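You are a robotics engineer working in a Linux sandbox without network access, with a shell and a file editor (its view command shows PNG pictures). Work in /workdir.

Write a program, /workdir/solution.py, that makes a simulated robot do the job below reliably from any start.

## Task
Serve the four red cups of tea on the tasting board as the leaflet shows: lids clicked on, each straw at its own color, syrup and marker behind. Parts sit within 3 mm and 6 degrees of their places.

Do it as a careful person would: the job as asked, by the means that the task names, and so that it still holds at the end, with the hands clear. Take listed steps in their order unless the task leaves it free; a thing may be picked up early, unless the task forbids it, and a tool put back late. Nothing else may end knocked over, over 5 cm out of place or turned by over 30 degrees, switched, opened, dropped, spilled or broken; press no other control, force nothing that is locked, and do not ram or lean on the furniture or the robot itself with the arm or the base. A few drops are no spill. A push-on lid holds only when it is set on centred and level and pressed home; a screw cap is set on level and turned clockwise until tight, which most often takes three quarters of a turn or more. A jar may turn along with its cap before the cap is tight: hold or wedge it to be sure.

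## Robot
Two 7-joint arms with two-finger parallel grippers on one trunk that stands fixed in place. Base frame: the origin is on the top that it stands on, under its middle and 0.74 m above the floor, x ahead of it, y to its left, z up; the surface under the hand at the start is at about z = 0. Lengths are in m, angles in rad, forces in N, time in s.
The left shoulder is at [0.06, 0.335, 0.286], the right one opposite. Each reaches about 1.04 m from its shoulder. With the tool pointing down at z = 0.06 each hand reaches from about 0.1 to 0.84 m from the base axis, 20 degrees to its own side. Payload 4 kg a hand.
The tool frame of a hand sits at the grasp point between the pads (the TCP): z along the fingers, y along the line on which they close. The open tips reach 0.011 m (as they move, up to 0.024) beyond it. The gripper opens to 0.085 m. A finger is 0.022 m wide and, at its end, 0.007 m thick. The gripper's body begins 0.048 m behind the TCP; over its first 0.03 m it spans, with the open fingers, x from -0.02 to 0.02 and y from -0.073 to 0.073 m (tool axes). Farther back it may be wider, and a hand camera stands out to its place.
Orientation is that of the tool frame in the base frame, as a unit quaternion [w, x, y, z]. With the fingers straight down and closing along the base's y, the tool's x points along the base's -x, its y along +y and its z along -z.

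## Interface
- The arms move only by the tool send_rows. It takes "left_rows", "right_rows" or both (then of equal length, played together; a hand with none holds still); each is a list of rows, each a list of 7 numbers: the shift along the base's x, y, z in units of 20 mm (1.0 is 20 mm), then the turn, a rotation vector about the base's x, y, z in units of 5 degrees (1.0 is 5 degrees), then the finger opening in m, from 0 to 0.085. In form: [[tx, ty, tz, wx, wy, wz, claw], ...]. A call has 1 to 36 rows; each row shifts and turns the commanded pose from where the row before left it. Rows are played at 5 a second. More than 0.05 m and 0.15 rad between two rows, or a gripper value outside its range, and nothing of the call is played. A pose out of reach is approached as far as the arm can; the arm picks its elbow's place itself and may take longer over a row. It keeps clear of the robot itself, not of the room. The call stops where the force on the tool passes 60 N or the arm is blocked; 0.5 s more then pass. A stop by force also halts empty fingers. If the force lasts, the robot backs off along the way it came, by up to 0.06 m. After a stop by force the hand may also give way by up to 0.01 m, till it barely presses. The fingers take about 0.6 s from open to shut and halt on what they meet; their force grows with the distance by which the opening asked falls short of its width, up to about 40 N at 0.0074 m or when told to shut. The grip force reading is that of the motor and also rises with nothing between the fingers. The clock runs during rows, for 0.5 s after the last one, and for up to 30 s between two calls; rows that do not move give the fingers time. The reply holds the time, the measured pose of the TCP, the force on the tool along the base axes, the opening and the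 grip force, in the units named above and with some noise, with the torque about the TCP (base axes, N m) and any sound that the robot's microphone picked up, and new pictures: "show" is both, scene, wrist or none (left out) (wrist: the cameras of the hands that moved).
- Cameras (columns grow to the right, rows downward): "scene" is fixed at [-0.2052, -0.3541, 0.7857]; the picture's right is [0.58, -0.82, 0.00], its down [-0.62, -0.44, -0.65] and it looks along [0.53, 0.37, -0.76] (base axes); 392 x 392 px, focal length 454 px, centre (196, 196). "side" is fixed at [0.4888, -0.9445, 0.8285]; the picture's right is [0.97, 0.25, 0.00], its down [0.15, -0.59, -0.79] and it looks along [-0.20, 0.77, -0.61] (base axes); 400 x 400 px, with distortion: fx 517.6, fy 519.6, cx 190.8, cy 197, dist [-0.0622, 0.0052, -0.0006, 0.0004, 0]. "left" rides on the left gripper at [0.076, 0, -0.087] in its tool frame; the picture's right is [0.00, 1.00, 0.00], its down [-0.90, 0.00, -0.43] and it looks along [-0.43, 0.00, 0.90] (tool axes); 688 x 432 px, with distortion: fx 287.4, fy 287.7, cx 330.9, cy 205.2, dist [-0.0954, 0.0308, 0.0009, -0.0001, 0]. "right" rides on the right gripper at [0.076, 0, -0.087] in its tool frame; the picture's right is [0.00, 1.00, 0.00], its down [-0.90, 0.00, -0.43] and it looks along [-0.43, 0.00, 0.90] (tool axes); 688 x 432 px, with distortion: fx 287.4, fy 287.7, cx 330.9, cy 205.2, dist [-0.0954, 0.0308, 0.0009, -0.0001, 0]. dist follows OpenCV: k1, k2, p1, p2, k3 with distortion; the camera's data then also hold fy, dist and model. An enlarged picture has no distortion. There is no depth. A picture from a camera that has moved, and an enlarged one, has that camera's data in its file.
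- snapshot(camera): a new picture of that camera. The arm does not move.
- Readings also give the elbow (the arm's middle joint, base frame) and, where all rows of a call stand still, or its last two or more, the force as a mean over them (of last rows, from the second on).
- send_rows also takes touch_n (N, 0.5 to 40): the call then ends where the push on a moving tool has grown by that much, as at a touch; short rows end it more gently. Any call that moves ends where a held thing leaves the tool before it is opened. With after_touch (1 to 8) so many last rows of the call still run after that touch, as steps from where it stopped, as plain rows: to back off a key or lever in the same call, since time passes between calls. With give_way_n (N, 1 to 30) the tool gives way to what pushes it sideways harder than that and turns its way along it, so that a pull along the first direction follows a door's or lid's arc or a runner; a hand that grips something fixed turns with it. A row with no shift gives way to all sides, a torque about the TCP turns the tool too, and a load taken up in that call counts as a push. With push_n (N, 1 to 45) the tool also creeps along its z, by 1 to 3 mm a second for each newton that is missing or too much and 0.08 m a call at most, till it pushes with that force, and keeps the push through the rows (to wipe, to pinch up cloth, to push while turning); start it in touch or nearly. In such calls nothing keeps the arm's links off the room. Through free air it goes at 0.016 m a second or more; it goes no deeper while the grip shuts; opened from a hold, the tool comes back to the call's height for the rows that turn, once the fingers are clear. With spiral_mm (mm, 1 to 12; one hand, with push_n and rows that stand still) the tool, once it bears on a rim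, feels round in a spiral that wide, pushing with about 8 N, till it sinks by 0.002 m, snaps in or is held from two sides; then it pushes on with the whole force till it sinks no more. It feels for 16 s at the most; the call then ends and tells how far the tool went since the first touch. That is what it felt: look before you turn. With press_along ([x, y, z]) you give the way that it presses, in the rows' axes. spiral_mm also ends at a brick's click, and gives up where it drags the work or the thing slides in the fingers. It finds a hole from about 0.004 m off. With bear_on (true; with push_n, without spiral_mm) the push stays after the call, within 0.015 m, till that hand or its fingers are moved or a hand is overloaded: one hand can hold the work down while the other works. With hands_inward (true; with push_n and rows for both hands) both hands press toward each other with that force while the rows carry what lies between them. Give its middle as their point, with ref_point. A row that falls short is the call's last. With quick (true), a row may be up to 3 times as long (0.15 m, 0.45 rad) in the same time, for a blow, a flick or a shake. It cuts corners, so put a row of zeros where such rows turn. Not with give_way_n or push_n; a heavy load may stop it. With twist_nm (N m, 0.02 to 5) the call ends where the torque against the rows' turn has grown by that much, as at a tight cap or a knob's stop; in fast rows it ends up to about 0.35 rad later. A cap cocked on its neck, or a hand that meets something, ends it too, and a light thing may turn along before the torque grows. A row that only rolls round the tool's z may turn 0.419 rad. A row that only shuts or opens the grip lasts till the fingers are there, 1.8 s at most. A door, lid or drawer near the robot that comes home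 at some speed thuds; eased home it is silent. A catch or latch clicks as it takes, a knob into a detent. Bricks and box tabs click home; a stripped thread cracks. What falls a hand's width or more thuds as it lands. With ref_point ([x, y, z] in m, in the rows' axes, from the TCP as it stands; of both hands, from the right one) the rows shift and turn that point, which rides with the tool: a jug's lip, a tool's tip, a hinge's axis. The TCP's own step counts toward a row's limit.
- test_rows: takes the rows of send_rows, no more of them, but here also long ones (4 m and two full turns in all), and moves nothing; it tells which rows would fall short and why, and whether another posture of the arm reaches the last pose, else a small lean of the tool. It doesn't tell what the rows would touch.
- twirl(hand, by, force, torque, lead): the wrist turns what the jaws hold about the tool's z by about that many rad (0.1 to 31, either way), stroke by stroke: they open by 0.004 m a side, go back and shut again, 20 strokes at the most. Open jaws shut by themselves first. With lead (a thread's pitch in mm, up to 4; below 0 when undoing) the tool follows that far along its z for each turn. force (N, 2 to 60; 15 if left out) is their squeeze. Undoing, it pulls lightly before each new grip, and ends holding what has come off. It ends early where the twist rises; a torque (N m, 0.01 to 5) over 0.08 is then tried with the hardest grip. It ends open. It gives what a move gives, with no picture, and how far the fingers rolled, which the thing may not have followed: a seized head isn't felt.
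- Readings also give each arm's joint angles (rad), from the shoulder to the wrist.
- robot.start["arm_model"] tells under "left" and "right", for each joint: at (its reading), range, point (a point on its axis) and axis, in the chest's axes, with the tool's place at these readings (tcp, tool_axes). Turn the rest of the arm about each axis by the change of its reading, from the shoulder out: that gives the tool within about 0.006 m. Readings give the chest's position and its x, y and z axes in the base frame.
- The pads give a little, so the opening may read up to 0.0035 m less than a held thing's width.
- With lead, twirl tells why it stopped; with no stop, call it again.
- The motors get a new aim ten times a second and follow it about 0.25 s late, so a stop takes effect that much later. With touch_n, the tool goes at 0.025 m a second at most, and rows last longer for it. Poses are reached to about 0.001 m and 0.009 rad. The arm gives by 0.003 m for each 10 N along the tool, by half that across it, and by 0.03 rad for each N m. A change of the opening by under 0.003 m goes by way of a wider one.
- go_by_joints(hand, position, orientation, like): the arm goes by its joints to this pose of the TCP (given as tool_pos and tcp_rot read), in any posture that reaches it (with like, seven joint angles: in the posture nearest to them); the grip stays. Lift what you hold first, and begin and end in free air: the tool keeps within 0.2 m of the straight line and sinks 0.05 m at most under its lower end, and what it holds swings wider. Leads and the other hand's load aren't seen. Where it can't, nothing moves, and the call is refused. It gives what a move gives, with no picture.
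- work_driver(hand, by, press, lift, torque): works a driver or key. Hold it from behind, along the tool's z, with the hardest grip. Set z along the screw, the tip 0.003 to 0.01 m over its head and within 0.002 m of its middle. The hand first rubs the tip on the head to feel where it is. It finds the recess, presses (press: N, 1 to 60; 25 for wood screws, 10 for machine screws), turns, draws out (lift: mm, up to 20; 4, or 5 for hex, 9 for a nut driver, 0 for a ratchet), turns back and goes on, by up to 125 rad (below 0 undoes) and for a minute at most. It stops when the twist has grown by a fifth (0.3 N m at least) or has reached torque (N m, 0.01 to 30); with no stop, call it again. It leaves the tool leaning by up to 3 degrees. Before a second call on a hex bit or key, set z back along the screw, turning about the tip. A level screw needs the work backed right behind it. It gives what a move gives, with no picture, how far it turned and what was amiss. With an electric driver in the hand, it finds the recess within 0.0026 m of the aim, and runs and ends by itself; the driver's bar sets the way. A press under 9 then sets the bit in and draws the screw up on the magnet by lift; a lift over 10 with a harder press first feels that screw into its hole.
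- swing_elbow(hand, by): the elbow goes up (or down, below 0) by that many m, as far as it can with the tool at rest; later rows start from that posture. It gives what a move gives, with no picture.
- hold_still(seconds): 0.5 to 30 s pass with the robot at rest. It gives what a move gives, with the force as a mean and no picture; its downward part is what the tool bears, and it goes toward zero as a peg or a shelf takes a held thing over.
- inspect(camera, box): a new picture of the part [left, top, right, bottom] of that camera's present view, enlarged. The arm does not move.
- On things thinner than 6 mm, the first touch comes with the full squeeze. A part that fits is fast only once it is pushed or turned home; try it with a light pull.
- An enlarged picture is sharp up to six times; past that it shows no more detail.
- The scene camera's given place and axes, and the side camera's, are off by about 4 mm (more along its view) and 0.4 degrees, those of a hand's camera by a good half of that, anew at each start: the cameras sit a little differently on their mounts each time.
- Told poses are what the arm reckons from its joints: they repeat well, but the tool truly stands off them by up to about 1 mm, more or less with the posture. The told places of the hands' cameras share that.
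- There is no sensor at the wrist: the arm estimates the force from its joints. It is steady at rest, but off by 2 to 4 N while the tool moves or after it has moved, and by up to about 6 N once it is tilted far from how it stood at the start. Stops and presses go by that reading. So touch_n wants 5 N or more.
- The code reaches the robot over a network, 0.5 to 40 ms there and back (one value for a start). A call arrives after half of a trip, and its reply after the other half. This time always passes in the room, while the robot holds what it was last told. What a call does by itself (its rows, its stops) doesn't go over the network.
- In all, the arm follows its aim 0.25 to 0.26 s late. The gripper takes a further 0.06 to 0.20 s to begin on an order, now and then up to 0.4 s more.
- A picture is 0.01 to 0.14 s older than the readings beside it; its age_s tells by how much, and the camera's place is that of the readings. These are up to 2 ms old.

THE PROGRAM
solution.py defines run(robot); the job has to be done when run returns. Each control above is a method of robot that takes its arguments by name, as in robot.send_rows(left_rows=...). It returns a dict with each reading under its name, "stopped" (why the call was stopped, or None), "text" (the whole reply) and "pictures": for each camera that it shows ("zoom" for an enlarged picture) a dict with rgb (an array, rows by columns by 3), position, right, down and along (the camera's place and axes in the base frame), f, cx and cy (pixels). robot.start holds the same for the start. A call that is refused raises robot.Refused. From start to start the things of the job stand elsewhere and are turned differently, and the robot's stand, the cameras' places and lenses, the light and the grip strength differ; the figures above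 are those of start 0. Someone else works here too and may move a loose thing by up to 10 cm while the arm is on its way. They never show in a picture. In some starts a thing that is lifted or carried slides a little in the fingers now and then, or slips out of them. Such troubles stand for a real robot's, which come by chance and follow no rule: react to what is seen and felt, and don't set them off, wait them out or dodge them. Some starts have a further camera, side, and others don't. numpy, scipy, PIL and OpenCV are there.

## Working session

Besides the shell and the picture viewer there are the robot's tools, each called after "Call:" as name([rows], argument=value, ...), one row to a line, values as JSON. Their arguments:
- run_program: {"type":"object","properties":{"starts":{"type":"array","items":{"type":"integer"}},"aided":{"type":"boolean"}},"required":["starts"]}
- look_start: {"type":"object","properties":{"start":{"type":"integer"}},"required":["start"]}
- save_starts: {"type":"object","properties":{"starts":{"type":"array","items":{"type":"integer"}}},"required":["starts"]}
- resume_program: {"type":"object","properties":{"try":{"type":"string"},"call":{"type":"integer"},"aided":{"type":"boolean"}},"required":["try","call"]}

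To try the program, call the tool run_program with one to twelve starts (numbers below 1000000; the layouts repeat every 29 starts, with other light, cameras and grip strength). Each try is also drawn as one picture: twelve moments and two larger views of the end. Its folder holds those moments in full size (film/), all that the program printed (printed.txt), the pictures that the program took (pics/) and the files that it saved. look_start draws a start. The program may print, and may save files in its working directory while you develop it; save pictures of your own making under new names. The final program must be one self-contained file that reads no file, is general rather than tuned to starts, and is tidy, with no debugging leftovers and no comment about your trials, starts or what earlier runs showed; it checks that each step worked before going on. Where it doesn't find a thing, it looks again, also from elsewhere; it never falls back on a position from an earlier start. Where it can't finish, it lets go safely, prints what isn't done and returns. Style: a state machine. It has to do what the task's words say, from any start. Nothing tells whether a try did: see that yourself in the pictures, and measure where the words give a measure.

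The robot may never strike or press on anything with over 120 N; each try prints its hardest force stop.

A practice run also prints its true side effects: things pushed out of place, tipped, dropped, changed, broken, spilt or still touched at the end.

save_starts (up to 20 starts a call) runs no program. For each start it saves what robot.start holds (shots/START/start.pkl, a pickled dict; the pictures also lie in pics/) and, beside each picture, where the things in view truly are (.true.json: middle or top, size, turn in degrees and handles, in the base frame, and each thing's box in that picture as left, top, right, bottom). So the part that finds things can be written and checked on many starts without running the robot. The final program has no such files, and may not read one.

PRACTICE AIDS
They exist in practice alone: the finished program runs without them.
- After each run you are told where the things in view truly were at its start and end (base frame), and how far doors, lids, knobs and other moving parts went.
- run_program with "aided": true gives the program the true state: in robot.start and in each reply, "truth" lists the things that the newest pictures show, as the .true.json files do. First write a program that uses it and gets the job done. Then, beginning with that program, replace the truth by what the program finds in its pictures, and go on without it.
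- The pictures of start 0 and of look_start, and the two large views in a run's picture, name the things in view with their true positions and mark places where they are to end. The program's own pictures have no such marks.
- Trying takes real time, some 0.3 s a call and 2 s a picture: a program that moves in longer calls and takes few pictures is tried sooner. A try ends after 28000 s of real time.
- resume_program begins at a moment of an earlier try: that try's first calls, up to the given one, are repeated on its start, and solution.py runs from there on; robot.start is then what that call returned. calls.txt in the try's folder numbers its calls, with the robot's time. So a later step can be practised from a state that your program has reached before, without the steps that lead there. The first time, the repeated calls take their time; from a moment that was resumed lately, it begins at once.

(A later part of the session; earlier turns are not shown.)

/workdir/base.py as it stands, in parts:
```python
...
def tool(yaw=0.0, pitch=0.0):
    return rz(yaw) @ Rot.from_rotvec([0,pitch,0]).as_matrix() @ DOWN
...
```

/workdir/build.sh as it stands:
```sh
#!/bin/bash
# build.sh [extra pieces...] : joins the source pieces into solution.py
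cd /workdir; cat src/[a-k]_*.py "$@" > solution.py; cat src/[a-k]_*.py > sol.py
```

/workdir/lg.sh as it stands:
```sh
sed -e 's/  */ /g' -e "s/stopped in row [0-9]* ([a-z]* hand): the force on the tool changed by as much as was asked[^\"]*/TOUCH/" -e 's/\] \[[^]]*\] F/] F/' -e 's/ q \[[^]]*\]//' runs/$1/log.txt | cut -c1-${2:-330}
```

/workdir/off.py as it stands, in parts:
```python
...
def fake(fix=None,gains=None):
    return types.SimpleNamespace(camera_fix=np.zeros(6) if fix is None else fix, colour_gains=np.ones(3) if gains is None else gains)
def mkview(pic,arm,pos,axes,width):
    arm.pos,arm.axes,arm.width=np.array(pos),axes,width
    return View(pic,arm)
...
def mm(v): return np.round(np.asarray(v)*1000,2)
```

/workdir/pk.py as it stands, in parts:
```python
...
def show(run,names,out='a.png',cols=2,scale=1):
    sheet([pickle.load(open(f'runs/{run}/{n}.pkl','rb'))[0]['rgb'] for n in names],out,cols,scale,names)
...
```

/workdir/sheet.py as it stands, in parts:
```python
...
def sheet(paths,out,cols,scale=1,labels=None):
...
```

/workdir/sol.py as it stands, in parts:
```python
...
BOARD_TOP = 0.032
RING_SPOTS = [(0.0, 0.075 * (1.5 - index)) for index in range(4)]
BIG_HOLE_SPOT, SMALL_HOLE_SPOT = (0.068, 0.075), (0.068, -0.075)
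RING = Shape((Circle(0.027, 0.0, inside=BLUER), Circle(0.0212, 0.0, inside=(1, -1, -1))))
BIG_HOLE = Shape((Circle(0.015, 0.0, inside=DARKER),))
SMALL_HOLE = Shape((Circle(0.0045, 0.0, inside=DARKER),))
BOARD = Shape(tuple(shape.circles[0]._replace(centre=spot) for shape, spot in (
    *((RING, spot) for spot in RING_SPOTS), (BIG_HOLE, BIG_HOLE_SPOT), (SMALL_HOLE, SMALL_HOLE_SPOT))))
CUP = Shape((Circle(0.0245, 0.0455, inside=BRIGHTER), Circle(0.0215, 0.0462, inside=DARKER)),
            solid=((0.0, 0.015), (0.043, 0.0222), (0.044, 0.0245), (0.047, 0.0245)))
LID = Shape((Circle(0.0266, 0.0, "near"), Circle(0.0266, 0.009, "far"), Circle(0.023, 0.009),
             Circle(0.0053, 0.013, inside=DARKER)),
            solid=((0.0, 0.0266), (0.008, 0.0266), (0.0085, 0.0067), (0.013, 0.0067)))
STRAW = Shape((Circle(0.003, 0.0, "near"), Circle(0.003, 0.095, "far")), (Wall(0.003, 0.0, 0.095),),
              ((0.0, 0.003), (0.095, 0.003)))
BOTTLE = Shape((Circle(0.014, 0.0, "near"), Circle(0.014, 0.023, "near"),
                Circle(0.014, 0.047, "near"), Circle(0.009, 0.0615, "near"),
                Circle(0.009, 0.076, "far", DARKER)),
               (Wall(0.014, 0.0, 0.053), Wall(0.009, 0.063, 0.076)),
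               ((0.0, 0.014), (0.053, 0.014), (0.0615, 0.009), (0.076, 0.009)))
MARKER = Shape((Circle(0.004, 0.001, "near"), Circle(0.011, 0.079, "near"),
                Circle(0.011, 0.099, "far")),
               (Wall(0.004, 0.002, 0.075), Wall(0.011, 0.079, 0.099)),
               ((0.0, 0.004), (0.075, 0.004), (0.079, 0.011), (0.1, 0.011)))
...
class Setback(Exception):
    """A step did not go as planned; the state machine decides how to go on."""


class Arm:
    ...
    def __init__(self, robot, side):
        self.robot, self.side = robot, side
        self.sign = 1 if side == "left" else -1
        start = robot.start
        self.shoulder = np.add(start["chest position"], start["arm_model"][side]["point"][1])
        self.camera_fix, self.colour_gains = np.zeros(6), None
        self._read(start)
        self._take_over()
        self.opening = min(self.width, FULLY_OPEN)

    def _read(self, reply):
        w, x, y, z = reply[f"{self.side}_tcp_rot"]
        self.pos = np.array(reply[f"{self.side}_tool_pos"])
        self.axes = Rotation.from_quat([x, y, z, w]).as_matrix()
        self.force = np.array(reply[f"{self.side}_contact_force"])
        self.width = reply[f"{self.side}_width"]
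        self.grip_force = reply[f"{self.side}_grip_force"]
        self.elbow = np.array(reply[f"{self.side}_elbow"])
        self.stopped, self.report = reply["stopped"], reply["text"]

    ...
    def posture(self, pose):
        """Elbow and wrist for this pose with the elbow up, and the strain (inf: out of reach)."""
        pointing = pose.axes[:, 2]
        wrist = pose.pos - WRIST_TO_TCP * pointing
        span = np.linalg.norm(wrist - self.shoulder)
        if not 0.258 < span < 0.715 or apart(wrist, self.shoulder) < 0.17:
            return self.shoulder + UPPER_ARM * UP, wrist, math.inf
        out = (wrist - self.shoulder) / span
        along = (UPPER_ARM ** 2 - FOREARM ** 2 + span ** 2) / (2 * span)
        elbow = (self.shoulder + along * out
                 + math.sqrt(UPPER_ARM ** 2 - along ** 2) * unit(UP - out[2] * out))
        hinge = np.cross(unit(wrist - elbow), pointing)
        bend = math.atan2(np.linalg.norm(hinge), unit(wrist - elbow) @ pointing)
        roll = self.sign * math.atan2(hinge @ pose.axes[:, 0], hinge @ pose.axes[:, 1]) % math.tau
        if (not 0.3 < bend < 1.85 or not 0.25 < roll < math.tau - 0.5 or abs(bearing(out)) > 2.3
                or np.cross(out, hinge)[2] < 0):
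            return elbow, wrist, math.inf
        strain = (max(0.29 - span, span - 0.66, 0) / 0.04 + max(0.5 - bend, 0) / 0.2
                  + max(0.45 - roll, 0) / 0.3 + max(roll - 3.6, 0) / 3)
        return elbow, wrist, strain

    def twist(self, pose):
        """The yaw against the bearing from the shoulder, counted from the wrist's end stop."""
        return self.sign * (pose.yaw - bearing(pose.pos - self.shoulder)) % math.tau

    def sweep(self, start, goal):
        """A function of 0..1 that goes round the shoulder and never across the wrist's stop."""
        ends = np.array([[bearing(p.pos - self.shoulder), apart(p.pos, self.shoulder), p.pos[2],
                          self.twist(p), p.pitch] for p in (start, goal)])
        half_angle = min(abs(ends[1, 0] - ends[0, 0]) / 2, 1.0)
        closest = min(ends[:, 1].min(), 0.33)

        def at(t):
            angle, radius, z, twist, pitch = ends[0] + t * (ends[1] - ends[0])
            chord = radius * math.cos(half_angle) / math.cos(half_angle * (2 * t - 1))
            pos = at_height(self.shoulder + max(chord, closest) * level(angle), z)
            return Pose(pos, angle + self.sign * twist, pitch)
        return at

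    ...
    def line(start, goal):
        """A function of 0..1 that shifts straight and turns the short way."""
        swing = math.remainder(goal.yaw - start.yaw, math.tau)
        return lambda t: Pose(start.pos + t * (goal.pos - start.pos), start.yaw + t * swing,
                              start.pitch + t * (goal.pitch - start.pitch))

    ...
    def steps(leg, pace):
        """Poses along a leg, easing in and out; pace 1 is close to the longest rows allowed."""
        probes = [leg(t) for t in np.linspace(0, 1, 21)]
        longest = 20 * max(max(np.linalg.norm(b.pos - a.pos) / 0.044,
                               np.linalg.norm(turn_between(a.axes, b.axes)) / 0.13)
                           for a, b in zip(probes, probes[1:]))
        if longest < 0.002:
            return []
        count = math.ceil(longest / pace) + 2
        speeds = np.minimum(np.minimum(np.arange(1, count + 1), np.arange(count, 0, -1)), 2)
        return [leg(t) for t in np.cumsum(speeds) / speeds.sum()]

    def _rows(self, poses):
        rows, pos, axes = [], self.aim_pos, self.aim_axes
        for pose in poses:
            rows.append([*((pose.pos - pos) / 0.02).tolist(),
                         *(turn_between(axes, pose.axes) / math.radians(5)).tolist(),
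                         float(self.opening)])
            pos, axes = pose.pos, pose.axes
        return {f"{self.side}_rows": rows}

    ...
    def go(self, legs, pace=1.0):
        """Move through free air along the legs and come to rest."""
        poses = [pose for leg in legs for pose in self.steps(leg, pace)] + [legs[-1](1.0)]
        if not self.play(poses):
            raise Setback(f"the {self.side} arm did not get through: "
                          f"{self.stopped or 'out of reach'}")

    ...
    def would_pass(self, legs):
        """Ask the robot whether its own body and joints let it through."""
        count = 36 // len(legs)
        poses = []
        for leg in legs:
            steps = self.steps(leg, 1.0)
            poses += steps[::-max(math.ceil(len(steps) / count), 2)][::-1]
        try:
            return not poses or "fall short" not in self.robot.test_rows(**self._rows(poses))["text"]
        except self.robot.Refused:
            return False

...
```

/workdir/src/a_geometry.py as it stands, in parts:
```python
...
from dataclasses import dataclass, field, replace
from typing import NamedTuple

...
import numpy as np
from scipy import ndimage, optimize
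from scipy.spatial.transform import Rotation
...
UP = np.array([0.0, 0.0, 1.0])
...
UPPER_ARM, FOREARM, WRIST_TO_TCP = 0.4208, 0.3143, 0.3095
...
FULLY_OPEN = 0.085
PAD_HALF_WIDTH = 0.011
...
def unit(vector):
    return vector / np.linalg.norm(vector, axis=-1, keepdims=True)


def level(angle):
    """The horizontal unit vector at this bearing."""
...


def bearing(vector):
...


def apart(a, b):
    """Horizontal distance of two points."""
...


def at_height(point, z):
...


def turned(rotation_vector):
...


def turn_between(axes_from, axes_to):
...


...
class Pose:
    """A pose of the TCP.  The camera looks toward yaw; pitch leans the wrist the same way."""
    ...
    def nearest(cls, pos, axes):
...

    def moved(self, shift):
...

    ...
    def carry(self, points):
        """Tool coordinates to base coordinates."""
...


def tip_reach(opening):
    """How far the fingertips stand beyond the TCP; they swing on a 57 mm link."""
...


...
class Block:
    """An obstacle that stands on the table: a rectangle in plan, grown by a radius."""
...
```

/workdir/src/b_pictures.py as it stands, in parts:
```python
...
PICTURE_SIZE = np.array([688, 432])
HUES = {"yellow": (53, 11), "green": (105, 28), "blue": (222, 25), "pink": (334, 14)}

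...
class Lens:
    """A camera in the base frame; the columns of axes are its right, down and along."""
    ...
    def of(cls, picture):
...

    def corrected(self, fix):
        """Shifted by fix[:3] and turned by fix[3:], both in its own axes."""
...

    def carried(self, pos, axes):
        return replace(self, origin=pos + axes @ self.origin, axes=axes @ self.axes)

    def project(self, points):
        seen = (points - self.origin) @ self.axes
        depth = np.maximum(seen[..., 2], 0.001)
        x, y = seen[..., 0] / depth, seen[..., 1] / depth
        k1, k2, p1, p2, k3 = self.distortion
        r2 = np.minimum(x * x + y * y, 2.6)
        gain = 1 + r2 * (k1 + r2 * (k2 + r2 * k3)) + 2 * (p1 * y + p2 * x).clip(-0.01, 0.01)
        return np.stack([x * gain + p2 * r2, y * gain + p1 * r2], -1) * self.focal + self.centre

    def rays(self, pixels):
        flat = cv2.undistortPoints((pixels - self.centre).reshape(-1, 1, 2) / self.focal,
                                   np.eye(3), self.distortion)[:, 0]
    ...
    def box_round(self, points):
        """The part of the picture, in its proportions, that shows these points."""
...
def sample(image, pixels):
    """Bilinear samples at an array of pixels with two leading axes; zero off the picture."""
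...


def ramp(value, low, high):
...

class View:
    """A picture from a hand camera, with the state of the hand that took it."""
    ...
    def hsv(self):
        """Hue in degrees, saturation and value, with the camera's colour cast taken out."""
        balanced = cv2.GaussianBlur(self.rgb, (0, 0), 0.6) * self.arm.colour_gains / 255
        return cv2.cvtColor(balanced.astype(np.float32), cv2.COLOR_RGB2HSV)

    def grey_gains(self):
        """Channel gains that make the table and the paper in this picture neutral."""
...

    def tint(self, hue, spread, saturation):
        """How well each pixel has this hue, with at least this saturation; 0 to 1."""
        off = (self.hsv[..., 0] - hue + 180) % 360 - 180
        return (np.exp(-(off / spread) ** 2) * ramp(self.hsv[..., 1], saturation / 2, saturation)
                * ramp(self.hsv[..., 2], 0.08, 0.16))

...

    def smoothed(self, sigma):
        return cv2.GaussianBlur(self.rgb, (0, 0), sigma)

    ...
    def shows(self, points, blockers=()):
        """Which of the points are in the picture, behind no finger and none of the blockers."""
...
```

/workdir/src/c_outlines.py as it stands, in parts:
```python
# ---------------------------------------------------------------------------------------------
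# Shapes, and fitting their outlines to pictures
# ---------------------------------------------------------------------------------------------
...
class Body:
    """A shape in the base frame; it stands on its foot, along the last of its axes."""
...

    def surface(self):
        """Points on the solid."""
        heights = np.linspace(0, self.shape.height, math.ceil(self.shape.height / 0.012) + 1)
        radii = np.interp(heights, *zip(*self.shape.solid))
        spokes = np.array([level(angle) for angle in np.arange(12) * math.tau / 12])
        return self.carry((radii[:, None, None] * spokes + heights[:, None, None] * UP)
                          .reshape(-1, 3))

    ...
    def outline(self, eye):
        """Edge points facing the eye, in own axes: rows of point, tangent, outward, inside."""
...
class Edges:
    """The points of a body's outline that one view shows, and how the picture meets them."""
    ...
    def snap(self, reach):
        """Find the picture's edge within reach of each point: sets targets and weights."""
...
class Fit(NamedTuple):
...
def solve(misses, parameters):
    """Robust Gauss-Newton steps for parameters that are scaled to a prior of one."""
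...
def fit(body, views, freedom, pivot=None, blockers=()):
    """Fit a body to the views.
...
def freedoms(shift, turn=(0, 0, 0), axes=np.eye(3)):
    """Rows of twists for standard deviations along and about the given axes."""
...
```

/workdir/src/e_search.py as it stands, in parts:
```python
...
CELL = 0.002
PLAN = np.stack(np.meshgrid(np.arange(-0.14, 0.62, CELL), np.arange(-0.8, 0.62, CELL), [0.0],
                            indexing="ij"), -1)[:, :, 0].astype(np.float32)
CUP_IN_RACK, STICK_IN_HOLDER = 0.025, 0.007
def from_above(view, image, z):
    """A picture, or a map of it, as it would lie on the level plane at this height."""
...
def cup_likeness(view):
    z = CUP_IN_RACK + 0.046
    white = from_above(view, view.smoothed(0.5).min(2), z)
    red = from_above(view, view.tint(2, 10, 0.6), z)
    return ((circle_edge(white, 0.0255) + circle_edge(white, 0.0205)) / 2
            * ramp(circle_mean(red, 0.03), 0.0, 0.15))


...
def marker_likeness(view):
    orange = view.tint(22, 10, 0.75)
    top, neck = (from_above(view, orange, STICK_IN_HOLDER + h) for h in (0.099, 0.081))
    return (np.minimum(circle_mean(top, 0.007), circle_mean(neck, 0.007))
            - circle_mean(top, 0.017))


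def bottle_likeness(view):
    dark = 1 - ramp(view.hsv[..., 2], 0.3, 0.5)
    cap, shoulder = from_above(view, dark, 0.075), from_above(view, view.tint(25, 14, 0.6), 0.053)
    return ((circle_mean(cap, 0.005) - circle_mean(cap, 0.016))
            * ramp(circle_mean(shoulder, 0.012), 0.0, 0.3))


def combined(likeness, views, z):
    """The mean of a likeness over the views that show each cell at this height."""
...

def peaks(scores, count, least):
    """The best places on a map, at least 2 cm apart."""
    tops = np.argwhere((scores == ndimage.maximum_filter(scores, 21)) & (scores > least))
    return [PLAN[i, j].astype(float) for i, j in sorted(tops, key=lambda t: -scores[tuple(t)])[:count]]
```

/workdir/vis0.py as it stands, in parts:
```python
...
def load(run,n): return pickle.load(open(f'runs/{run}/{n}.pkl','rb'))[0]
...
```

```bash
cd /workdir && python3 - <<'EOF'
s=open('src/b_pictures.py').read()
s=s.replace('''HUES = {"yellow": (53, 11), "green": (105, 28), "blue": (222, 25), "pink": (334, 14)}''',
'''HUES = {"yellow": (42, 66), "green": (78, 135), "blue": (200, 250), "pink": (290, 349)}''')
s=s.replace('''        balanced = cv2.GaussianBlur(self.rgb, (0, 0), 0.6) * self.arm.colour_gains / 255
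        return cv2.cvtColor(balanced.astype(np.float32), cv2.COLOR_RGB2HSV)
''','''        gains = self.arm.colour_gains
        balanced = np.minimum(self.smoothed(0.6) * gains / 255, gains.min())
        return cv2.cvtColor(balanced.astype(np.float32), cv2.COLOR_RGB2HSV)
''')
old=s[s.index('    def tint('):s.index('    def smoothed')]
new='''    def tint(self, low, high, saturation):
        """How well each pixel has a hue in this range and this saturation or more; 0 to 1."""
        off = np.abs((self.hsv[..., 0] - (low + high) / 2 + 180) % 360 - 180) - (high - low) / 2
        return (ramp(off, 6, 0) * ramp(self.hsv[..., 1], saturation / 2, saturation)
                * ramp(self.hsv[..., 2], 0.06, 0.12))

    @functools.cached_property
    def colours(self):
        """The tints of the four colours that rings and straws come in, as four channels."""
        return np.dstack([self.tint(low, high, 0.26) for low, high in HUES.values()])

    def mean_at(self, image, points, blockers=()):
        """The mean of a map of the picture at those of the points that show."""
        shown = self.shows(points, blockers)
        return shown @ sample(image, self.lens.project(points)[None])[0] / max(shown.sum(), 1)

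'''
s=s.replace(old,new)
s=s.replace('''    def carried(self, pos, axes):
        return replace(self, origin=pos + axes @ self.origin, axes=axes @ self.axes)
''','''    def carried(self, pos, axes):
        """A lens given in tool coordinates, for the tool at this pose."""
        return replace(self, origin=pos + axes @ self.origin, axes=axes @ self.axes)
''')
open('src/b_pictures.py','w').write(s)

s=open('src/c_outlines.py').read()
s=s.replace('''    def surface(self):''','''    def carried(self, pos, axes):
        """A body given in tool coordinates, for the tool at this pose."""
        return Body(self.shape, pos + axes @ self.foot, axes @ self.axes)

    def relative_to(self, pos, axes):
        return self.carried(-pos @ axes, axes.T)

    def wall(self, heights, eye):
        """Points at these heights on the side that faces the eye."""
        facing = level(bearing((eye - self.foot) @ self.axes))
        radii = np.interp(heights, *zip(*self.shape.solid))
        return self.carry(np.outer(radii, facing) + np.outer(heights, UP))

    def surface(self):''')
open('src/c_outlines.py','w').write(s)

s=open('src/e_search.py').read()
s=s.replace("view.tint(2, 10, 0.6)","view.tint(-5, 10, 0.6)").replace("view.tint(22, 10, 0.75)","view.tint(12, 30, 0.75)").replace("view.tint(25, 14, 0.6)","view.tint(12, 36, 0.6)")
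s+='''
def bottle_paint(view, body):
    """How well the picture shows brown glass with a pale label where the body is."""
    eye = view.lens.origin
    return math.sqrt(view.mean_at(view.tint(10, 38, 0.5), body.wall([0.018, 0.05, 0.055], eye))
                     * view.mean_at(view.tint(38, 75, 0.2), body.wall([0.029, 0.035, 0.041], eye)))


def colour_of(views, points, blockers=()):
    """Which of the four colours the views show at these points."""
    return list(HUES)[np.argmax(sum(view.mean_at(view.colours, points, blockers) for view in views))]

'''
open('src/e_search.py','w').write(s)
EOF
cat > src/f_arm.py <<'EOF'
# ---------------------------------------------------------------------------------------------
# Moving an arm
# ---------------------------------------------------------------------------------------------

class Setback(Exception):
    """A step did not go as planned; the state machine decides how to go on."""


class Arm:
    """One arm with its readings, its moves and its camera."""

    def __init__(self, robot, side):
        self.robot, self.side = robot, side
        self.sign = 1 if side == "left" else -1
        start = robot.start
        self.shoulder = np.add(start["chest position"], start["arm_model"][side]["point"][1])
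        self.rest = Pose(at_height(self.shoulder + 0.36 * level(1.1 * self.sign), 0.4),
                         1.9 * self.sign, 0.0)
        self.read(start)
        self.opening = FULLY_OPEN
        self.mount = Lens.of(start["pictures"][side]).carried(-self.pos @ self.axes, self.axes.T)
        self.camera_fix, self.colour_gains = np.zeros(6), None

    def read(self, reply):
        w, x, y, z = reply[f"{self.side}_tcp_rot"]
        self.pos = np.array(reply[f"{self.side}_tool_pos"])
        self.axes = Rotation.from_quat([x, y, z, w]).as_matrix()
        self.force = np.array(reply[f"{self.side}_contact_force"])
        self.width = reply[f"{self.side}_width"]
        self.elbow = np.array(reply[f"{self.side}_elbow"])
        self.stopped, self.report = reply["stopped"], reply["text"]

    @property
    def pose(self):
        return Pose.nearest(self.pos, self.axes)

    def posture(self, pose):
        """Elbow and wrist for this pose with the elbow up, and the strain (inf: out of reach)."""
        pointing = pose.axes[:, 2]
        wrist = pose.pos - WRIST_TO_TCP * pointing
        span = np.linalg.norm(wrist - self.shoulder)
        if not 0.258 < span < 0.715 or apart(wrist, self.shoulder) < 0.17:
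            return self.shoulder + UPPER_ARM * UP, wrist, math.inf
        out = (wrist - self.shoulder) / span
        along = (UPPER_ARM ** 2 - FOREARM ** 2 + span ** 2) / (2 * span)
        elbow = (self.shoulder + along * out
                 + math.sqrt(UPPER_ARM ** 2 - along ** 2) * unit(UP - out[2] * out))
        hinge = np.cross(unit(wrist - elbow), pointing)
        bend = math.atan2(np.linalg.norm(hinge), unit(wrist - elbow) @ pointing)
        roll = self.sign * math.atan2(hinge @ pose.axes[:, 0], hinge @ pose.axes[:, 1]) % math.tau
        if (not 0.3 < bend < 1.85 or not 0.25 < roll < math.tau - 0.5 or abs(bearing(out)) > 2.3
                or out[0] * hinge[1] < out[1] * hinge[0]):
            return elbow, wrist, math.inf
        strain = (max(0.29 - span, span - 0.66, 0) / 0.04 + max(0.5 - bend, 0) / 0.2
                  + max(0.45 - roll, 0) / 0.3 + max(roll - 3.6, 0) / 3)
        return elbow, wrist, strain

    def twist(self, pose):
        """The yaw against the bearing from the shoulder, counted from the wrist's end stop."""
        return (self.sign * (pose.yaw - bearing(pose.pos - self.shoulder)) + 0.25) % math.tau - 0.25

    def sweep(self, start, goal):
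        """A function of 0..1 that goes round the shoulder and never across the wrist's stop."""
        ends = np.array([[bearing(p.pos - self.shoulder), apart(p.pos, self.shoulder), p.pos[2],
                          self.twist(p), p.pitch] for p in (start, goal)])
        half_angle = min(abs(ends[1, 0] - ends[0, 0]) / 2, 1.0)
        closest = min(ends[:, 1].min(), 0.33)

        def at(t):
            angle, radius, z, twist, pitch = ends[0] + t * (ends[1] - ends[0])
            chord = radius * math.cos(half_angle) / math.cos(half_angle * (2 * t - 1))
            pos = at_height(self.shoulder + max(chord, closest) * level(angle), z)
            return Pose(pos, angle + self.sign * twist, pitch)
        return at

    @staticmethod
    def line(start, goal):
        """A function of 0..1 that shifts straight and turns the short way."""
        swing = math.remainder(goal.yaw - start.yaw, math.tau)
        return lambda t: Pose(start.pos + t * (goal.pos - start.pos), start.yaw + t * swing,
                              start.pitch + t * (goal.pitch - start.pitch))

    @staticmethod
    def steps(leg, pace):
        """Poses along a leg, easing in and out; pace 1 is close to the longest rows allowed."""
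        probes = [leg(t) for t in np.linspace(0, 1, 21)]
        longest = 20 * max(max(np.linalg.norm(b.pos - a.pos) / 0.044,
                               np.linalg.norm(turn_between(a.axes, b.axes)) / 0.13)
                           for a, b in zip(probes, probes[1:]))
        if longest < 0.002:
            return []
        count = math.ceil(longest / pace) + 1
        speeds = np.minimum(np.minimum(np.arange(1, count + 1), np.arange(count, 0, -1)), 2)
        return [leg(t) for t in np.cumsum(speeds) / speeds.sum()]

    def twists_through(self, poses):
        places = [(self.pos, self.axes), *((pose.pos, pose.axes) for pose in poses)]
        return [np.r_[b[0] - a[0], turn_between(a[1], b[1])] for a, b in zip(places, places[1:])]

    def rows(self, twists):
        units = np.repeat([0.02, math.radians(5)], 3)
        return {f"{self.side}_rows": [[*(twist / units).tolist(), float(self.opening)]
                                      for twist in twists]}

    def send(self, twists, **options):
        """Play rows.  False if the robot stopped early or fell short."""
        self.read(self.robot.send_rows(**self.rows(twists), **options))
        return not self.stopped and "out of reach" not in self.report

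    def send_freely(self, twists):
        if not self.send(twists):
            raise Setback(f"the {self.side} arm stopped: {self.stopped or 'out of reach'}")

    def go(self, legs, pace=1.0):
        """Move through free air along the legs and come to rest."""
        poses = [pose for leg in legs for pose in self.steps(leg, pace)] + [legs[-1](1.0)]
        twists = self.twists_through(poses)
        for batch in np.array_split(twists, math.ceil(len(twists) / 36)):
            self.send_freely(batch)

    def would_pass(self, legs):
        """Ask the robot whether its own body and joints let it through."""
        poses = []
        for leg in legs:
            steps = self.steps(leg, 1.0)
            poses += steps[::-max(math.ceil(len(steps) * len(legs) / 36), 2)][::-1]
        try:
            return not poses or "fall short" not in self.robot.test_rows(
                **self.rows(self.twists_through(poses)))["text"]
        except self.robot.Refused:
            return False

    @staticmethod
    def straight(vector, step):
        count = min(max(math.ceil(np.linalg.norm(vector) / step), 1), 35)
        return [np.r_[vector / count, 0, 0, 0]] * count + [np.zeros(6)]

    def shift(self, vector, step=0.015):
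        self.send_freely(self.straight(vector, step))

    def lower(self, distance, step=0.005, force=6):
        """Go straight down.  True if something was touched on the way."""
        if self.send(self.straight(-distance * UP, step), touch_n=force):
            return False
        if "as much as was asked" not in self.report:
            raise Setback(f"the {self.side} arm stopped: {self.stopped or 'out of reach'}")
        return True

    def settle(self, goal, point=np.zeros(3), tolerance=0.0003):
        """Take out what is left between the goal and the measured pose, at a point of the tool."""
        for attempt in range(5):
            turn = turn_between(self.axes, goal.axes)
            error = goal.carry(point) - self.pos - self.axes @ point
            if np.linalg.norm(turn) > 0.006 and attempt < 2:
                self.go([self.line(self.pose, goal)], 0.4)
            elif np.linalg.norm(error * (1, 1, 0.4)) > tolerance:
                self.shift(error)
            else:
                break

    def grip(self, opening):
        self.opening = opening
        self.send([np.zeros(6)])

    def look(self, body=None, margin=0.008):
        """A picture from the hand camera; with a body, enlarged round it."""
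        if body is None:
            picture = self.robot.snapshot(camera=self.side)["pictures"][self.side]
        else:
            lens = self.mount.carried(self.pos, self.axes).corrected(self.camera_fix)
            points = body.carry(body.outline(lens.origin)[:, 0])
            pads = margin * np.concatenate([lens.axes.T[:2], -lens.axes.T[:2]])
            box = lens.box_round((points[:, None] + pads).reshape(-1, 3))
            picture = self.robot.inspect(camera=self.side, box=box)["pictures"]["zoom"]
        view = View(picture, self)
        if self.colour_gains is None:
            self.colour_gains = view.grey_gains()
        return view


EOF
cat > src/g_scene.py <<'EOF'
# ---------------------------------------------------------------------------------------------
# What is known about the table
# ---------------------------------------------------------------------------------------------

@dataclass(frozen=True, eq=False)
class Kind:
    """How a kind of part is found, gripped and seated.  Heights are those of its foot."""
    name: str
    shape: Shape
    likeness: Callable
    rest: float       # where it waits
    tips: float       # the fingertips above its foot when it is gripped
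    opening: float    # the finger opening that goes round it
    width: float      # the opening that is read when it is held
    squeeze: float    # the opening that is asked for to hold it
    entry: float      # above the foot of its target as the two meet
    home: float       # above the foot of its target when it is seated

    def hold(self, pitch):
        """The part in tool coordinates, gripped upright by a hand with this pitch."""
        axes = Pose(np.zeros(3), 0.0, pitch).axes.T
        off_centre = min(PAD_HALF_WIDTH * math.sin(pitch), 0.005)
        height = self.tips + (PAD_HALF_WIDTH - off_centre) * math.sin(pitch)
        return Body(self.shape, (-off_centre, 0, tip_reach(self.width)) - height * axes[:, 2], axes)


CUPS = Kind("cup", CUP, cup_likeness, CUP_IN_RACK, 0.032, 0.062, 0.047, 0.043, 0.0, -0.0125)
LIDS = Kind("lid", LID, lid_likeness, 0.0, 0.002, 0.066, 0.054, 0.047, 0.047, 0.042)
STRAWS = Kind("straw", STRAW, straw_likeness, STICK_IN_HOLDER, 0.0705, 0.018, 0.006, 0.001,
              0.013, -0.038)
SYRUP = Kind("syrup bottle", BOTTLE, bottle_likeness, 0.0, 0.035, 0.042, 0.028, 0.021, 0.0, -0.015)
MARKERS = Kind("marker", MARKER, marker_likeness, STICK_IN_HOLDER, 0.08, 0.035, 0.0216, 0.015,
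               0.0, -0.02)
LEAFLET_ORDER = (CUPS, LIDS, STRAWS, SYRUP, MARKERS)


@dataclass(eq=False)
class Part:
    """A loose part.  It fits the seats with the same label."""
    kind: Kind
    body: Body
    label: object = None
    setbacks: int = 0

    @property
    def block(self):
        return Block(self.body.at(self.kind.shape.height / 2), self.body.surface()[:, 2].max(),
                     self.kind.shape.radius + self.kind.shape.height / 2 * math.sin(self.body.lean))


@dataclass(eq=False)
class Seat:
    """A place for a part: in a hole of the board, or on the part in the seat below."""
    name: str
    kind: Kind
    label: object = None
    hole: Body = None
    below: "Seat" = None
    part: Part = None


class Clutter:
    """Other people's things: places that look coloured from every side."""

    def __init__(self, views, known):
        cells = PLAN[::3, ::3].astype(float)
        filled = np.ones(cells.shape[:2], bool)
        for block in known:
            filled &= block.distance(cells.reshape(-1, 3)).reshape(filled.shape) > 0.015
        points = [np.array([[0.0, 0.0, -1.0]])]
        for z in np.arange(0.012, 0.16, 0.015):
            seen = plain = 0
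            for view in views:
                pixels = view.lens.project(cells + z * UP)
                shown = sample(view.clear, pixels) > 0.99
                seen, plain = seen + shown, plain + shown * (sample(view.hsv[..., 1], pixels) < 0.27)
            filled &= (seen > 1) & (plain < 0.2 * seen)
            points.append(cells[ndimage.binary_opening(filled)] + z * UP)
        self.tree = spatial.cKDTree(np.concatenate(points))

    def distance(self, points):
        return self.tree.query(points, distance_upper_bound=0.05)[0] - 0.005

    def could_touch(self, point, reach):
        return self.tree.query(point)[0] < reach + 0.1


@dataclass
class Leaflets:
    """The room that the leaflets may take up; they lean back from a line along the rack."""
    front: np.ndarray
    back: np.ndarray

    def behind(self, body):
        """They can't be where this body stands."""
        depth = (body.foot - self.front) @ self.back + body.shape.radius + 0.004
        return replace(self, front=self.front + max(depth, 0) * self.back)

    def distance(self, points):
        ahead = (self.front - points) @ self.back + 0.7 * points[:, 2]
        return np.maximum(np.maximum(0.82 * ahead, points[:, 2] - 0.27), 0)

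    def could_touch(self, point, reach):
        return self.distance(point[None])[0] < reach


def row_block(bodies, top, half_size):
    """The stand of a row of parts."""
    feet = np.array([body.foot for body in bodies])
    along = np.linalg.svd(feet - feet.mean(0))[2][0]
    return Block(feet.mean(0), top, 0.0, half_size, math.remainder(bearing(along) + math.pi / 2, math.pi))


class Scene:
    """The board, the parts and what stands round them."""

    def __init__(self):
        self.board = self.leaflets = self.clutter = None
        self.stands, self.parts, self.seats = [], [], []

    def blocks(self, *without):
        blocks = [*self.stands, *(part.block for part in self.parts if part not in without)]
        if self.board is not None:
            blocks.append(Block(self.board.carry(np.array([0.025, 0.0, 0.0])), BOARD_TOP, 0.0,
                                (0.07, 0.155), bearing(self.board.axes[:, 0])))
        return blocks

    def obstacles(self, *without):
        if self.clutter is None:
            return [Block(np.zeros(3), 0.14, 2.0)]
        leaflets = self.leaflets
        for part in without:
            leaflets = leaflets.behind(part.body)
        return [*self.blocks(*without), self.clutter, leaflets]

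    def blockers(self, *without):
        """Whatever may hide an edge from a camera."""
        return [*self.blocks(*self.parts), *(p.body for p in self.parts if p not in without)]

    def target(self, seat):
        """What the seat's part goes onto or into."""
        if seat.below:
            return seat.below.part.body
        return seat.hole.carried(self.board.foot, self.board.axes)

    def free_parts(self, kind):
        seated = [seat.part for seat in self.seats]
        return [part for part in self.parts if part.kind is kind and part not in seated]

    def track_board(self, views, held=None):
        """Find the board, first where it was.  What is on it moves along.  False if not seen."""
        seated = [seat.part for seat in self.seats if seat.part]
        leeway = freedoms((0.002, 0.002, 0.0007), (0, 0, 0.012))
        for guess in itertools.chain([self.board] if self.board else [], self.board_guesses(views)):
            riders = [part.body.relative_to(self.board.foot, self.board.axes) for part in seated]
            blockers = [rider.carried(guess.foot, guess.axes) for rider in riders]
            seen = fit(guess, views, leeway, blockers=blockers + ([held] if held else []))
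            if seen.support > 0.6:
                self.board = replace(seen.body, foot=at_height(seen.body.foot, BOARD_TOP))
                for part, rider in zip(seated, riders):
                    part.body = rider.carried(self.board.foot, self.board.axes)
                return True
        return False

    @staticmethod
    def board_guesses(views):
        """The likeliest places for a row of four rings."""
        scores = combined(ring_likeness, views, BOARD_TOP)[..., 0]
        spots = np.c_[RING_SPOTS, np.zeros(4)]
        guesses = [Body(BOARD, at_height(ring - axes @ spot, BOARD_TOP), axes)
                   for axes in turned(np.outer(np.arange(-0.9, 0.9, 0.02), UP))
                   for ring in peaks(scores, 10, 0.1) for spot in spots]
        yield from sorted(guesses, key=lambda guess: -np.sqrt(ndimage.map_coordinates(
            scores, ((guess.carry(spots) - PLAN[0, 0]) / CELL)[:, :2].T, order=1).clip(0)).sum())[:2]

    def calibrate(self, arm, views):
        """Find how the camera sits on the hand from views of the board."""
        edges = []
        for view in views:
            seen = fit(self.board, [view], freedoms((0.003, 0.003, 0.002), (0.004, 0.004, 0.01)))
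            if seen.support > 0.7:
                edges.append(Edges(seen.body, view))
                edges[-1].snap(0.0006)
        if len(edges) < 2:
            return False
        scales = np.r_[0.0015, 0.0015, 0.002, [0.004] * 3, 0.005, 0.005, 0.0004, 0.001, 0.001, 0.02,
                       [0.00025] * 3 * len(edges)]

        def misses(parameters):
            fix, twist, slack = np.split(parameters * scales, [6, 12])
            return np.concatenate([
                e.misses(self.board.moved(twist + np.r_[shift, 0, 0, 0], self.board.foot),
                         e.view.told_lens.corrected(fix))
                for e, shift in zip(edges, slack.reshape(-1, 3))])

        parameters = solve(misses, np.zeros(len(scales)))
        arm.camera_fix = (parameters * scales)[:6]
        return np.abs(parameters[12:]).max() < 5

    def sight(self, kind, body, views, leeway, without=()):
        """Fit a part near where it is thought to be, in the nearest three of the views."""
        middle = body.at(kind.shape.height / 2)
        views = sorted((view for view in views if view.shows(middle[None]).all() or len(views) < 4),
                       key=lambda view: np.linalg.norm(view.lens.origin - middle))[:3]
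        stand = [Block(body.foot, body.foot[2] + 0.021, 0.02)] if kind.rest == STICK_IN_HOLDER else []
        seen = fit(body, views, freedoms((leeway, leeway, 0.0007)),
                   blockers=self.blockers(*without) + stand)
        if kind is SYRUP and views:
            paint = max(bottle_paint(view, seen.body) for view in views)
            return Fit(seen.body, seen.support * ramp(paint, 0.1, 0.5))
        return seen

    def candidates(self, kind, views, count, near=None):
        """Parts of a kind that stand as they do when they wait, the clearest first."""
        scores = combined(kind.likeness, views, kind.rest + 0.7 * kind.shape.height)
        if near is not None:
            scores[np.linalg.norm(PLAN - at_height(near, 0.0), axis=2) > 0.26] = 0
        found = []
        for channel, label in enumerate(HUES if kind is STRAWS else [None]):
            layer, fits = scores[..., channel], []
            for spot in peaks(layer, count + 4, max(0.1, 0.4 * layer.max())):
                seen = self.sight(kind, Body(kind.shape, at_height(spot, kind.rest)), views, 0.002,
                                  self.free_parts(kind))
                if seen.support > 0.33:
                    fits.append((seen.support + layer[cell_of(spot)], Part(kind, seen.body, label)))
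            found += [part for _, part in sorted(fits, key=lambda pair: -pair[0])[:count]]
        return found

    def take_stock(self, views):
        """Find all parts and their surroundings.  Returns the kinds of which some are missing."""
        self.parts = []
        found = {kind: self.candidates(kind, views, count)
                 for kind, count in ((CUPS, 4), (LIDS, 4), (SYRUP, 1), (MARKERS, 1))}
        found[STRAWS] = [part for marker in found[MARKERS]
                         for part in self.candidates(STRAWS, views, 1, marker.body.foot)]
        missing = [kind for kind in LEAFLET_ORDER
                   if len(found[kind]) < (1 if kind in (SYRUP, MARKERS) else 4)]
        self.parts = [part for kind in LEAFLET_ORDER for part in found[kind]]
        if CUPS in missing or STRAWS in missing:
            return missing
        for index, cup in enumerate(sorted(found[CUPS], key=lambda part: -part.body.foot[1])):
            cup.label = index
        rack = row_block([part.body for part in found[CUPS]], 0.038, (0.044, 0.16))
        holder = row_block([part.body for part in found[STRAWS] + found[MARKERS]], 0.028, (0.023, 0.09))
        self.stands = [rack, holder]
        self.leaflets = Leaflets(rack.centre + 0.045 * level(rack.yaw), level(rack.yaw))
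        self.clutter = Clutter(views, self.blocks())
        self.lay_out_seats(views)
        return missing

    def lay_out_seats(self, views):
        def hole(shape, spot):
            return Body(shape, np.array([*spot, 0.0]))

        self.seats = [Seat("the syrup bottle", SYRUP, hole=hole(BIG_HOLE, BIG_HOLE_SPOT)),
                      Seat("the marker", MARKERS, hole=hole(SMALL_HOLE, SMALL_HOLE_SPOT))]
        for index, spot in enumerate(RING_SPOTS):
            paint = np.array([(*spot, 0.0) + 0.024 * level(angle) for angle in np.arange(0, 6.2, 0.3)])
            colour = colour_of(views, self.board.carry(paint))
            cup = Seat(f"the cup at {colour}", CUPS, index, hole=hole(RING, spot))
            lid = Seat(f"the lid at {colour}", LIDS, below=cup)
            self.seats += [cup, lid, Seat(f"the {colour} straw", STRAWS, colour, below=lid)]


EOF
python3 - <<'EOF'
a=open('/workdir/src/a_geometry.py').read()
a=a.replace("from typing import NamedTuple","from typing import Callable, NamedTuple").replace("from scipy import ndimage, optimize","from scipy import ndimage, spatial")
open('/workdir/src/a_geometry.py','w').write(a)
s=open('/workdir/src/e_search.py').read()
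s=s.replace('''def peaks(scores''','''def cell_of(point):
    return tuple(np.round((point - PLAN[0, 0])[:2] / CELL).astype(int))


def peaks(scores''')
open('/workdir/src/e_search.py','w').write(s)
s=open('/workdir/src/g_scene.py').read()
s=s.replace('''        spots = np.c_[RING_SPOTS, np.zeros(4)]
''','''        spots, rings = np.c_[RING_SPOTS, np.zeros(4)], peaks(scores, 10, 0.1)
''').replace("for ring in peaks(scores, 10, 0.1) for","for ring in rings for")
open('/workdir/src/g_scene.py','w').write(s)
EOF
./build.sh; cat > t4.py <<'EOF'
from off import *
import time,sys
ims=[]
for st in (0,5,12):
    d,t=pickle.load(open(f'runs/010_start{st}/survey.pkl','rb'))
    arms={'left':fake(),'right':fake()}
    views=[mkview(x[1],arms[x[0]],x[3],x[4],0.085) for x in d]
    for k in (0,4): views[k].arm.colour_gains=views[k].grey_gains()
    sc=Scene(); t0=time.time()
    print(st,sc.track_board([views[4]]),mm(sc.board.foot),round(time.time()-t0,1))
    for vs in (views[4:],views[:4]):
        ok=sc.calibrate(vs[0].arm,vs); sc.track_board(vs); print(ok,mm(vs[0].arm.camera_fix),mm(sc.board.foot),round(time.time()-t0,1))
    print([k.name for k in sc.take_stock(views)],round(time.time()-t0,1),[s.name for s in sc.seats[2::3]])
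    for p in sc.parts:
        tr=np.array([x['centre'] for x in t if p.kind.name in x['name']]); e=tr-p.body.at(p.kind.shape.height/2); e=e[np.linalg.norm(e,axis=1).argmin()]
        print('  ',p.kind.name,p.label,np.round(e*1000,1),round(sc.sight(p.kind,p.body,views,0.001,[p]).support,2),end=';')
    print()
    im=from_above(views[0],views[0].rgb,0.0).astype(np.uint8)
    for q in sc.clutter.tree.data[1:]:
        i,j=cell_of(q); im[i-1:i+1,j-1:j+1]=(255*min(q[2]/0.15,1),0,255-255*min(q[2]/0.15,1))
    ims.append(im[::-1,::-1].copy())
sheet(ims,'a.png',2)
EOF
python3 t4.py
```

```text
0 True [198.98   3.72  32.  ] 0.3
True [-0.56 -0.78 -0.48 -1.79  0.46 -2.68] [198.73   3.12  32.  ] 1.1
True [-0.29  0.48  3.4  -3.34 -2.71 -1.57] [198.12   4.46  32.  ] 2.0
[] 7.1 ['the cup at green', 'the cup at yellow', 'the cup at blue', 'the cup at pink']
   cup 1 [-0.   0.9  0. ] 0.96;   cup 2 [ 0.3  0.6 -0.7] 0.97;   cup 3 [-0.2  1.  -0.4] 0.94;   cup 0 [0.  1.1 0.1] 0.89;   lid None [-0.4  0.6  0.6] 0.63;   lid None [-1.9  1.9  0.6] 0.6;   lid None [-5.1 -2.5 -1.2] 0.53;   lid None [-3.7  2.3  0.8] 0.44;   straw yellow [-1.4  0.5  1.6] 0.81;   straw green [-0.7 -0.6  0.9] 0.88;   straw blue [-0.8 -0.6  0.6] 0.92;   straw pink [-1.3  0.4  1.3] 0.75;   syrup bottle None [-2.5  2.3  1.1] 0.77;   marker None [-1.9  0.2 -0.5] 0.72;
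5 True [ 225.05 -293.12   32.  ] 0.2
True [-0.13  0.26 -2.5   1.7  -0.3  -4.4 ] [ 224.86 -294.65   32.  ] 0.9
True [ 0.37  2.35  3.76 -4.37 -0.78 -1.14] [ 224.96 -294.97   32.  ] 1.7
['syrup bottle'] 6.8 ['the cup at green', 'the cup at yellow', 'the cup at blue', 'the cup at pink']
   cup 2 [ 0.7 -0.4  0.1] 0.94;   cup 1 [1.  0.3 0.3] 0.94;   cup 3 [0.6 0.3 0.3] 0.98;   cup 0 [0.5 0.2 1.2] 0.93;   lid None [ 1.7 -0.5  0.7] 0.61;   lid None [ 1.1 -0.1  0.8] 0.64;   lid None [2.5 0.8 1.7] 0.52;   lid None [-4.3 -2.9 -0.6] 0.55;   straw yellow [-0.6 -0.5  3.2] 0.64;   straw green [ 0.3 -0.8  2.3] 0.78;   straw blue [ 0.4 -0.9  1.8] 0.9;   straw pink [ 1.3 -0.9  1.2] 0.49;   marker None [ 0.3 -1.2 -0.1] 0.73;
12 True [125.43  17.31  32.  ] 0.2
True [ 0.18 -2.17  1.59  0.97  0.1   0.33] [123.28  17.32  32.  ] 0.9
True [-2.03  0.64  1.77 -1.44 -1.38  0.02] [124.17  16.44  32.  ] 1.7
[] 7.2 ['the cup at green', 'the cup at yellow', 'the cup at blue', 'the cup at pink']
   cup 3 [ 0.8  0.6 -0.4] 0.97;   cup 2 [ 0.2  0.6 -1. ] 0.97;   cup 1 [-0.1  0.7 -0.9] 0.97;   cup 0 [ 0.   1.1 -0.8] 0.97;   lid None [ 1.6 -0.3  1.2] 0.69;   lid None [-0.6 -0.7  0.9] 0.61;   lid None [-4.2 -4.   0.5] 0.63;   lid None [-3.9 -2.4  0.2] 0.57;   straw yellow [-0.4  0.5  1.9] 0.75;   straw green [-1.4  2.   2.8] 0.85;   straw blue [0.1 1.3 2.2] 0.92;   straw pink [-1.5  1.8  0.6] 0.67;   syrup bottle None [-0.  -0.   1.9] 0.69;   marker None [1.2 0.1 1.8] 0.8;
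```

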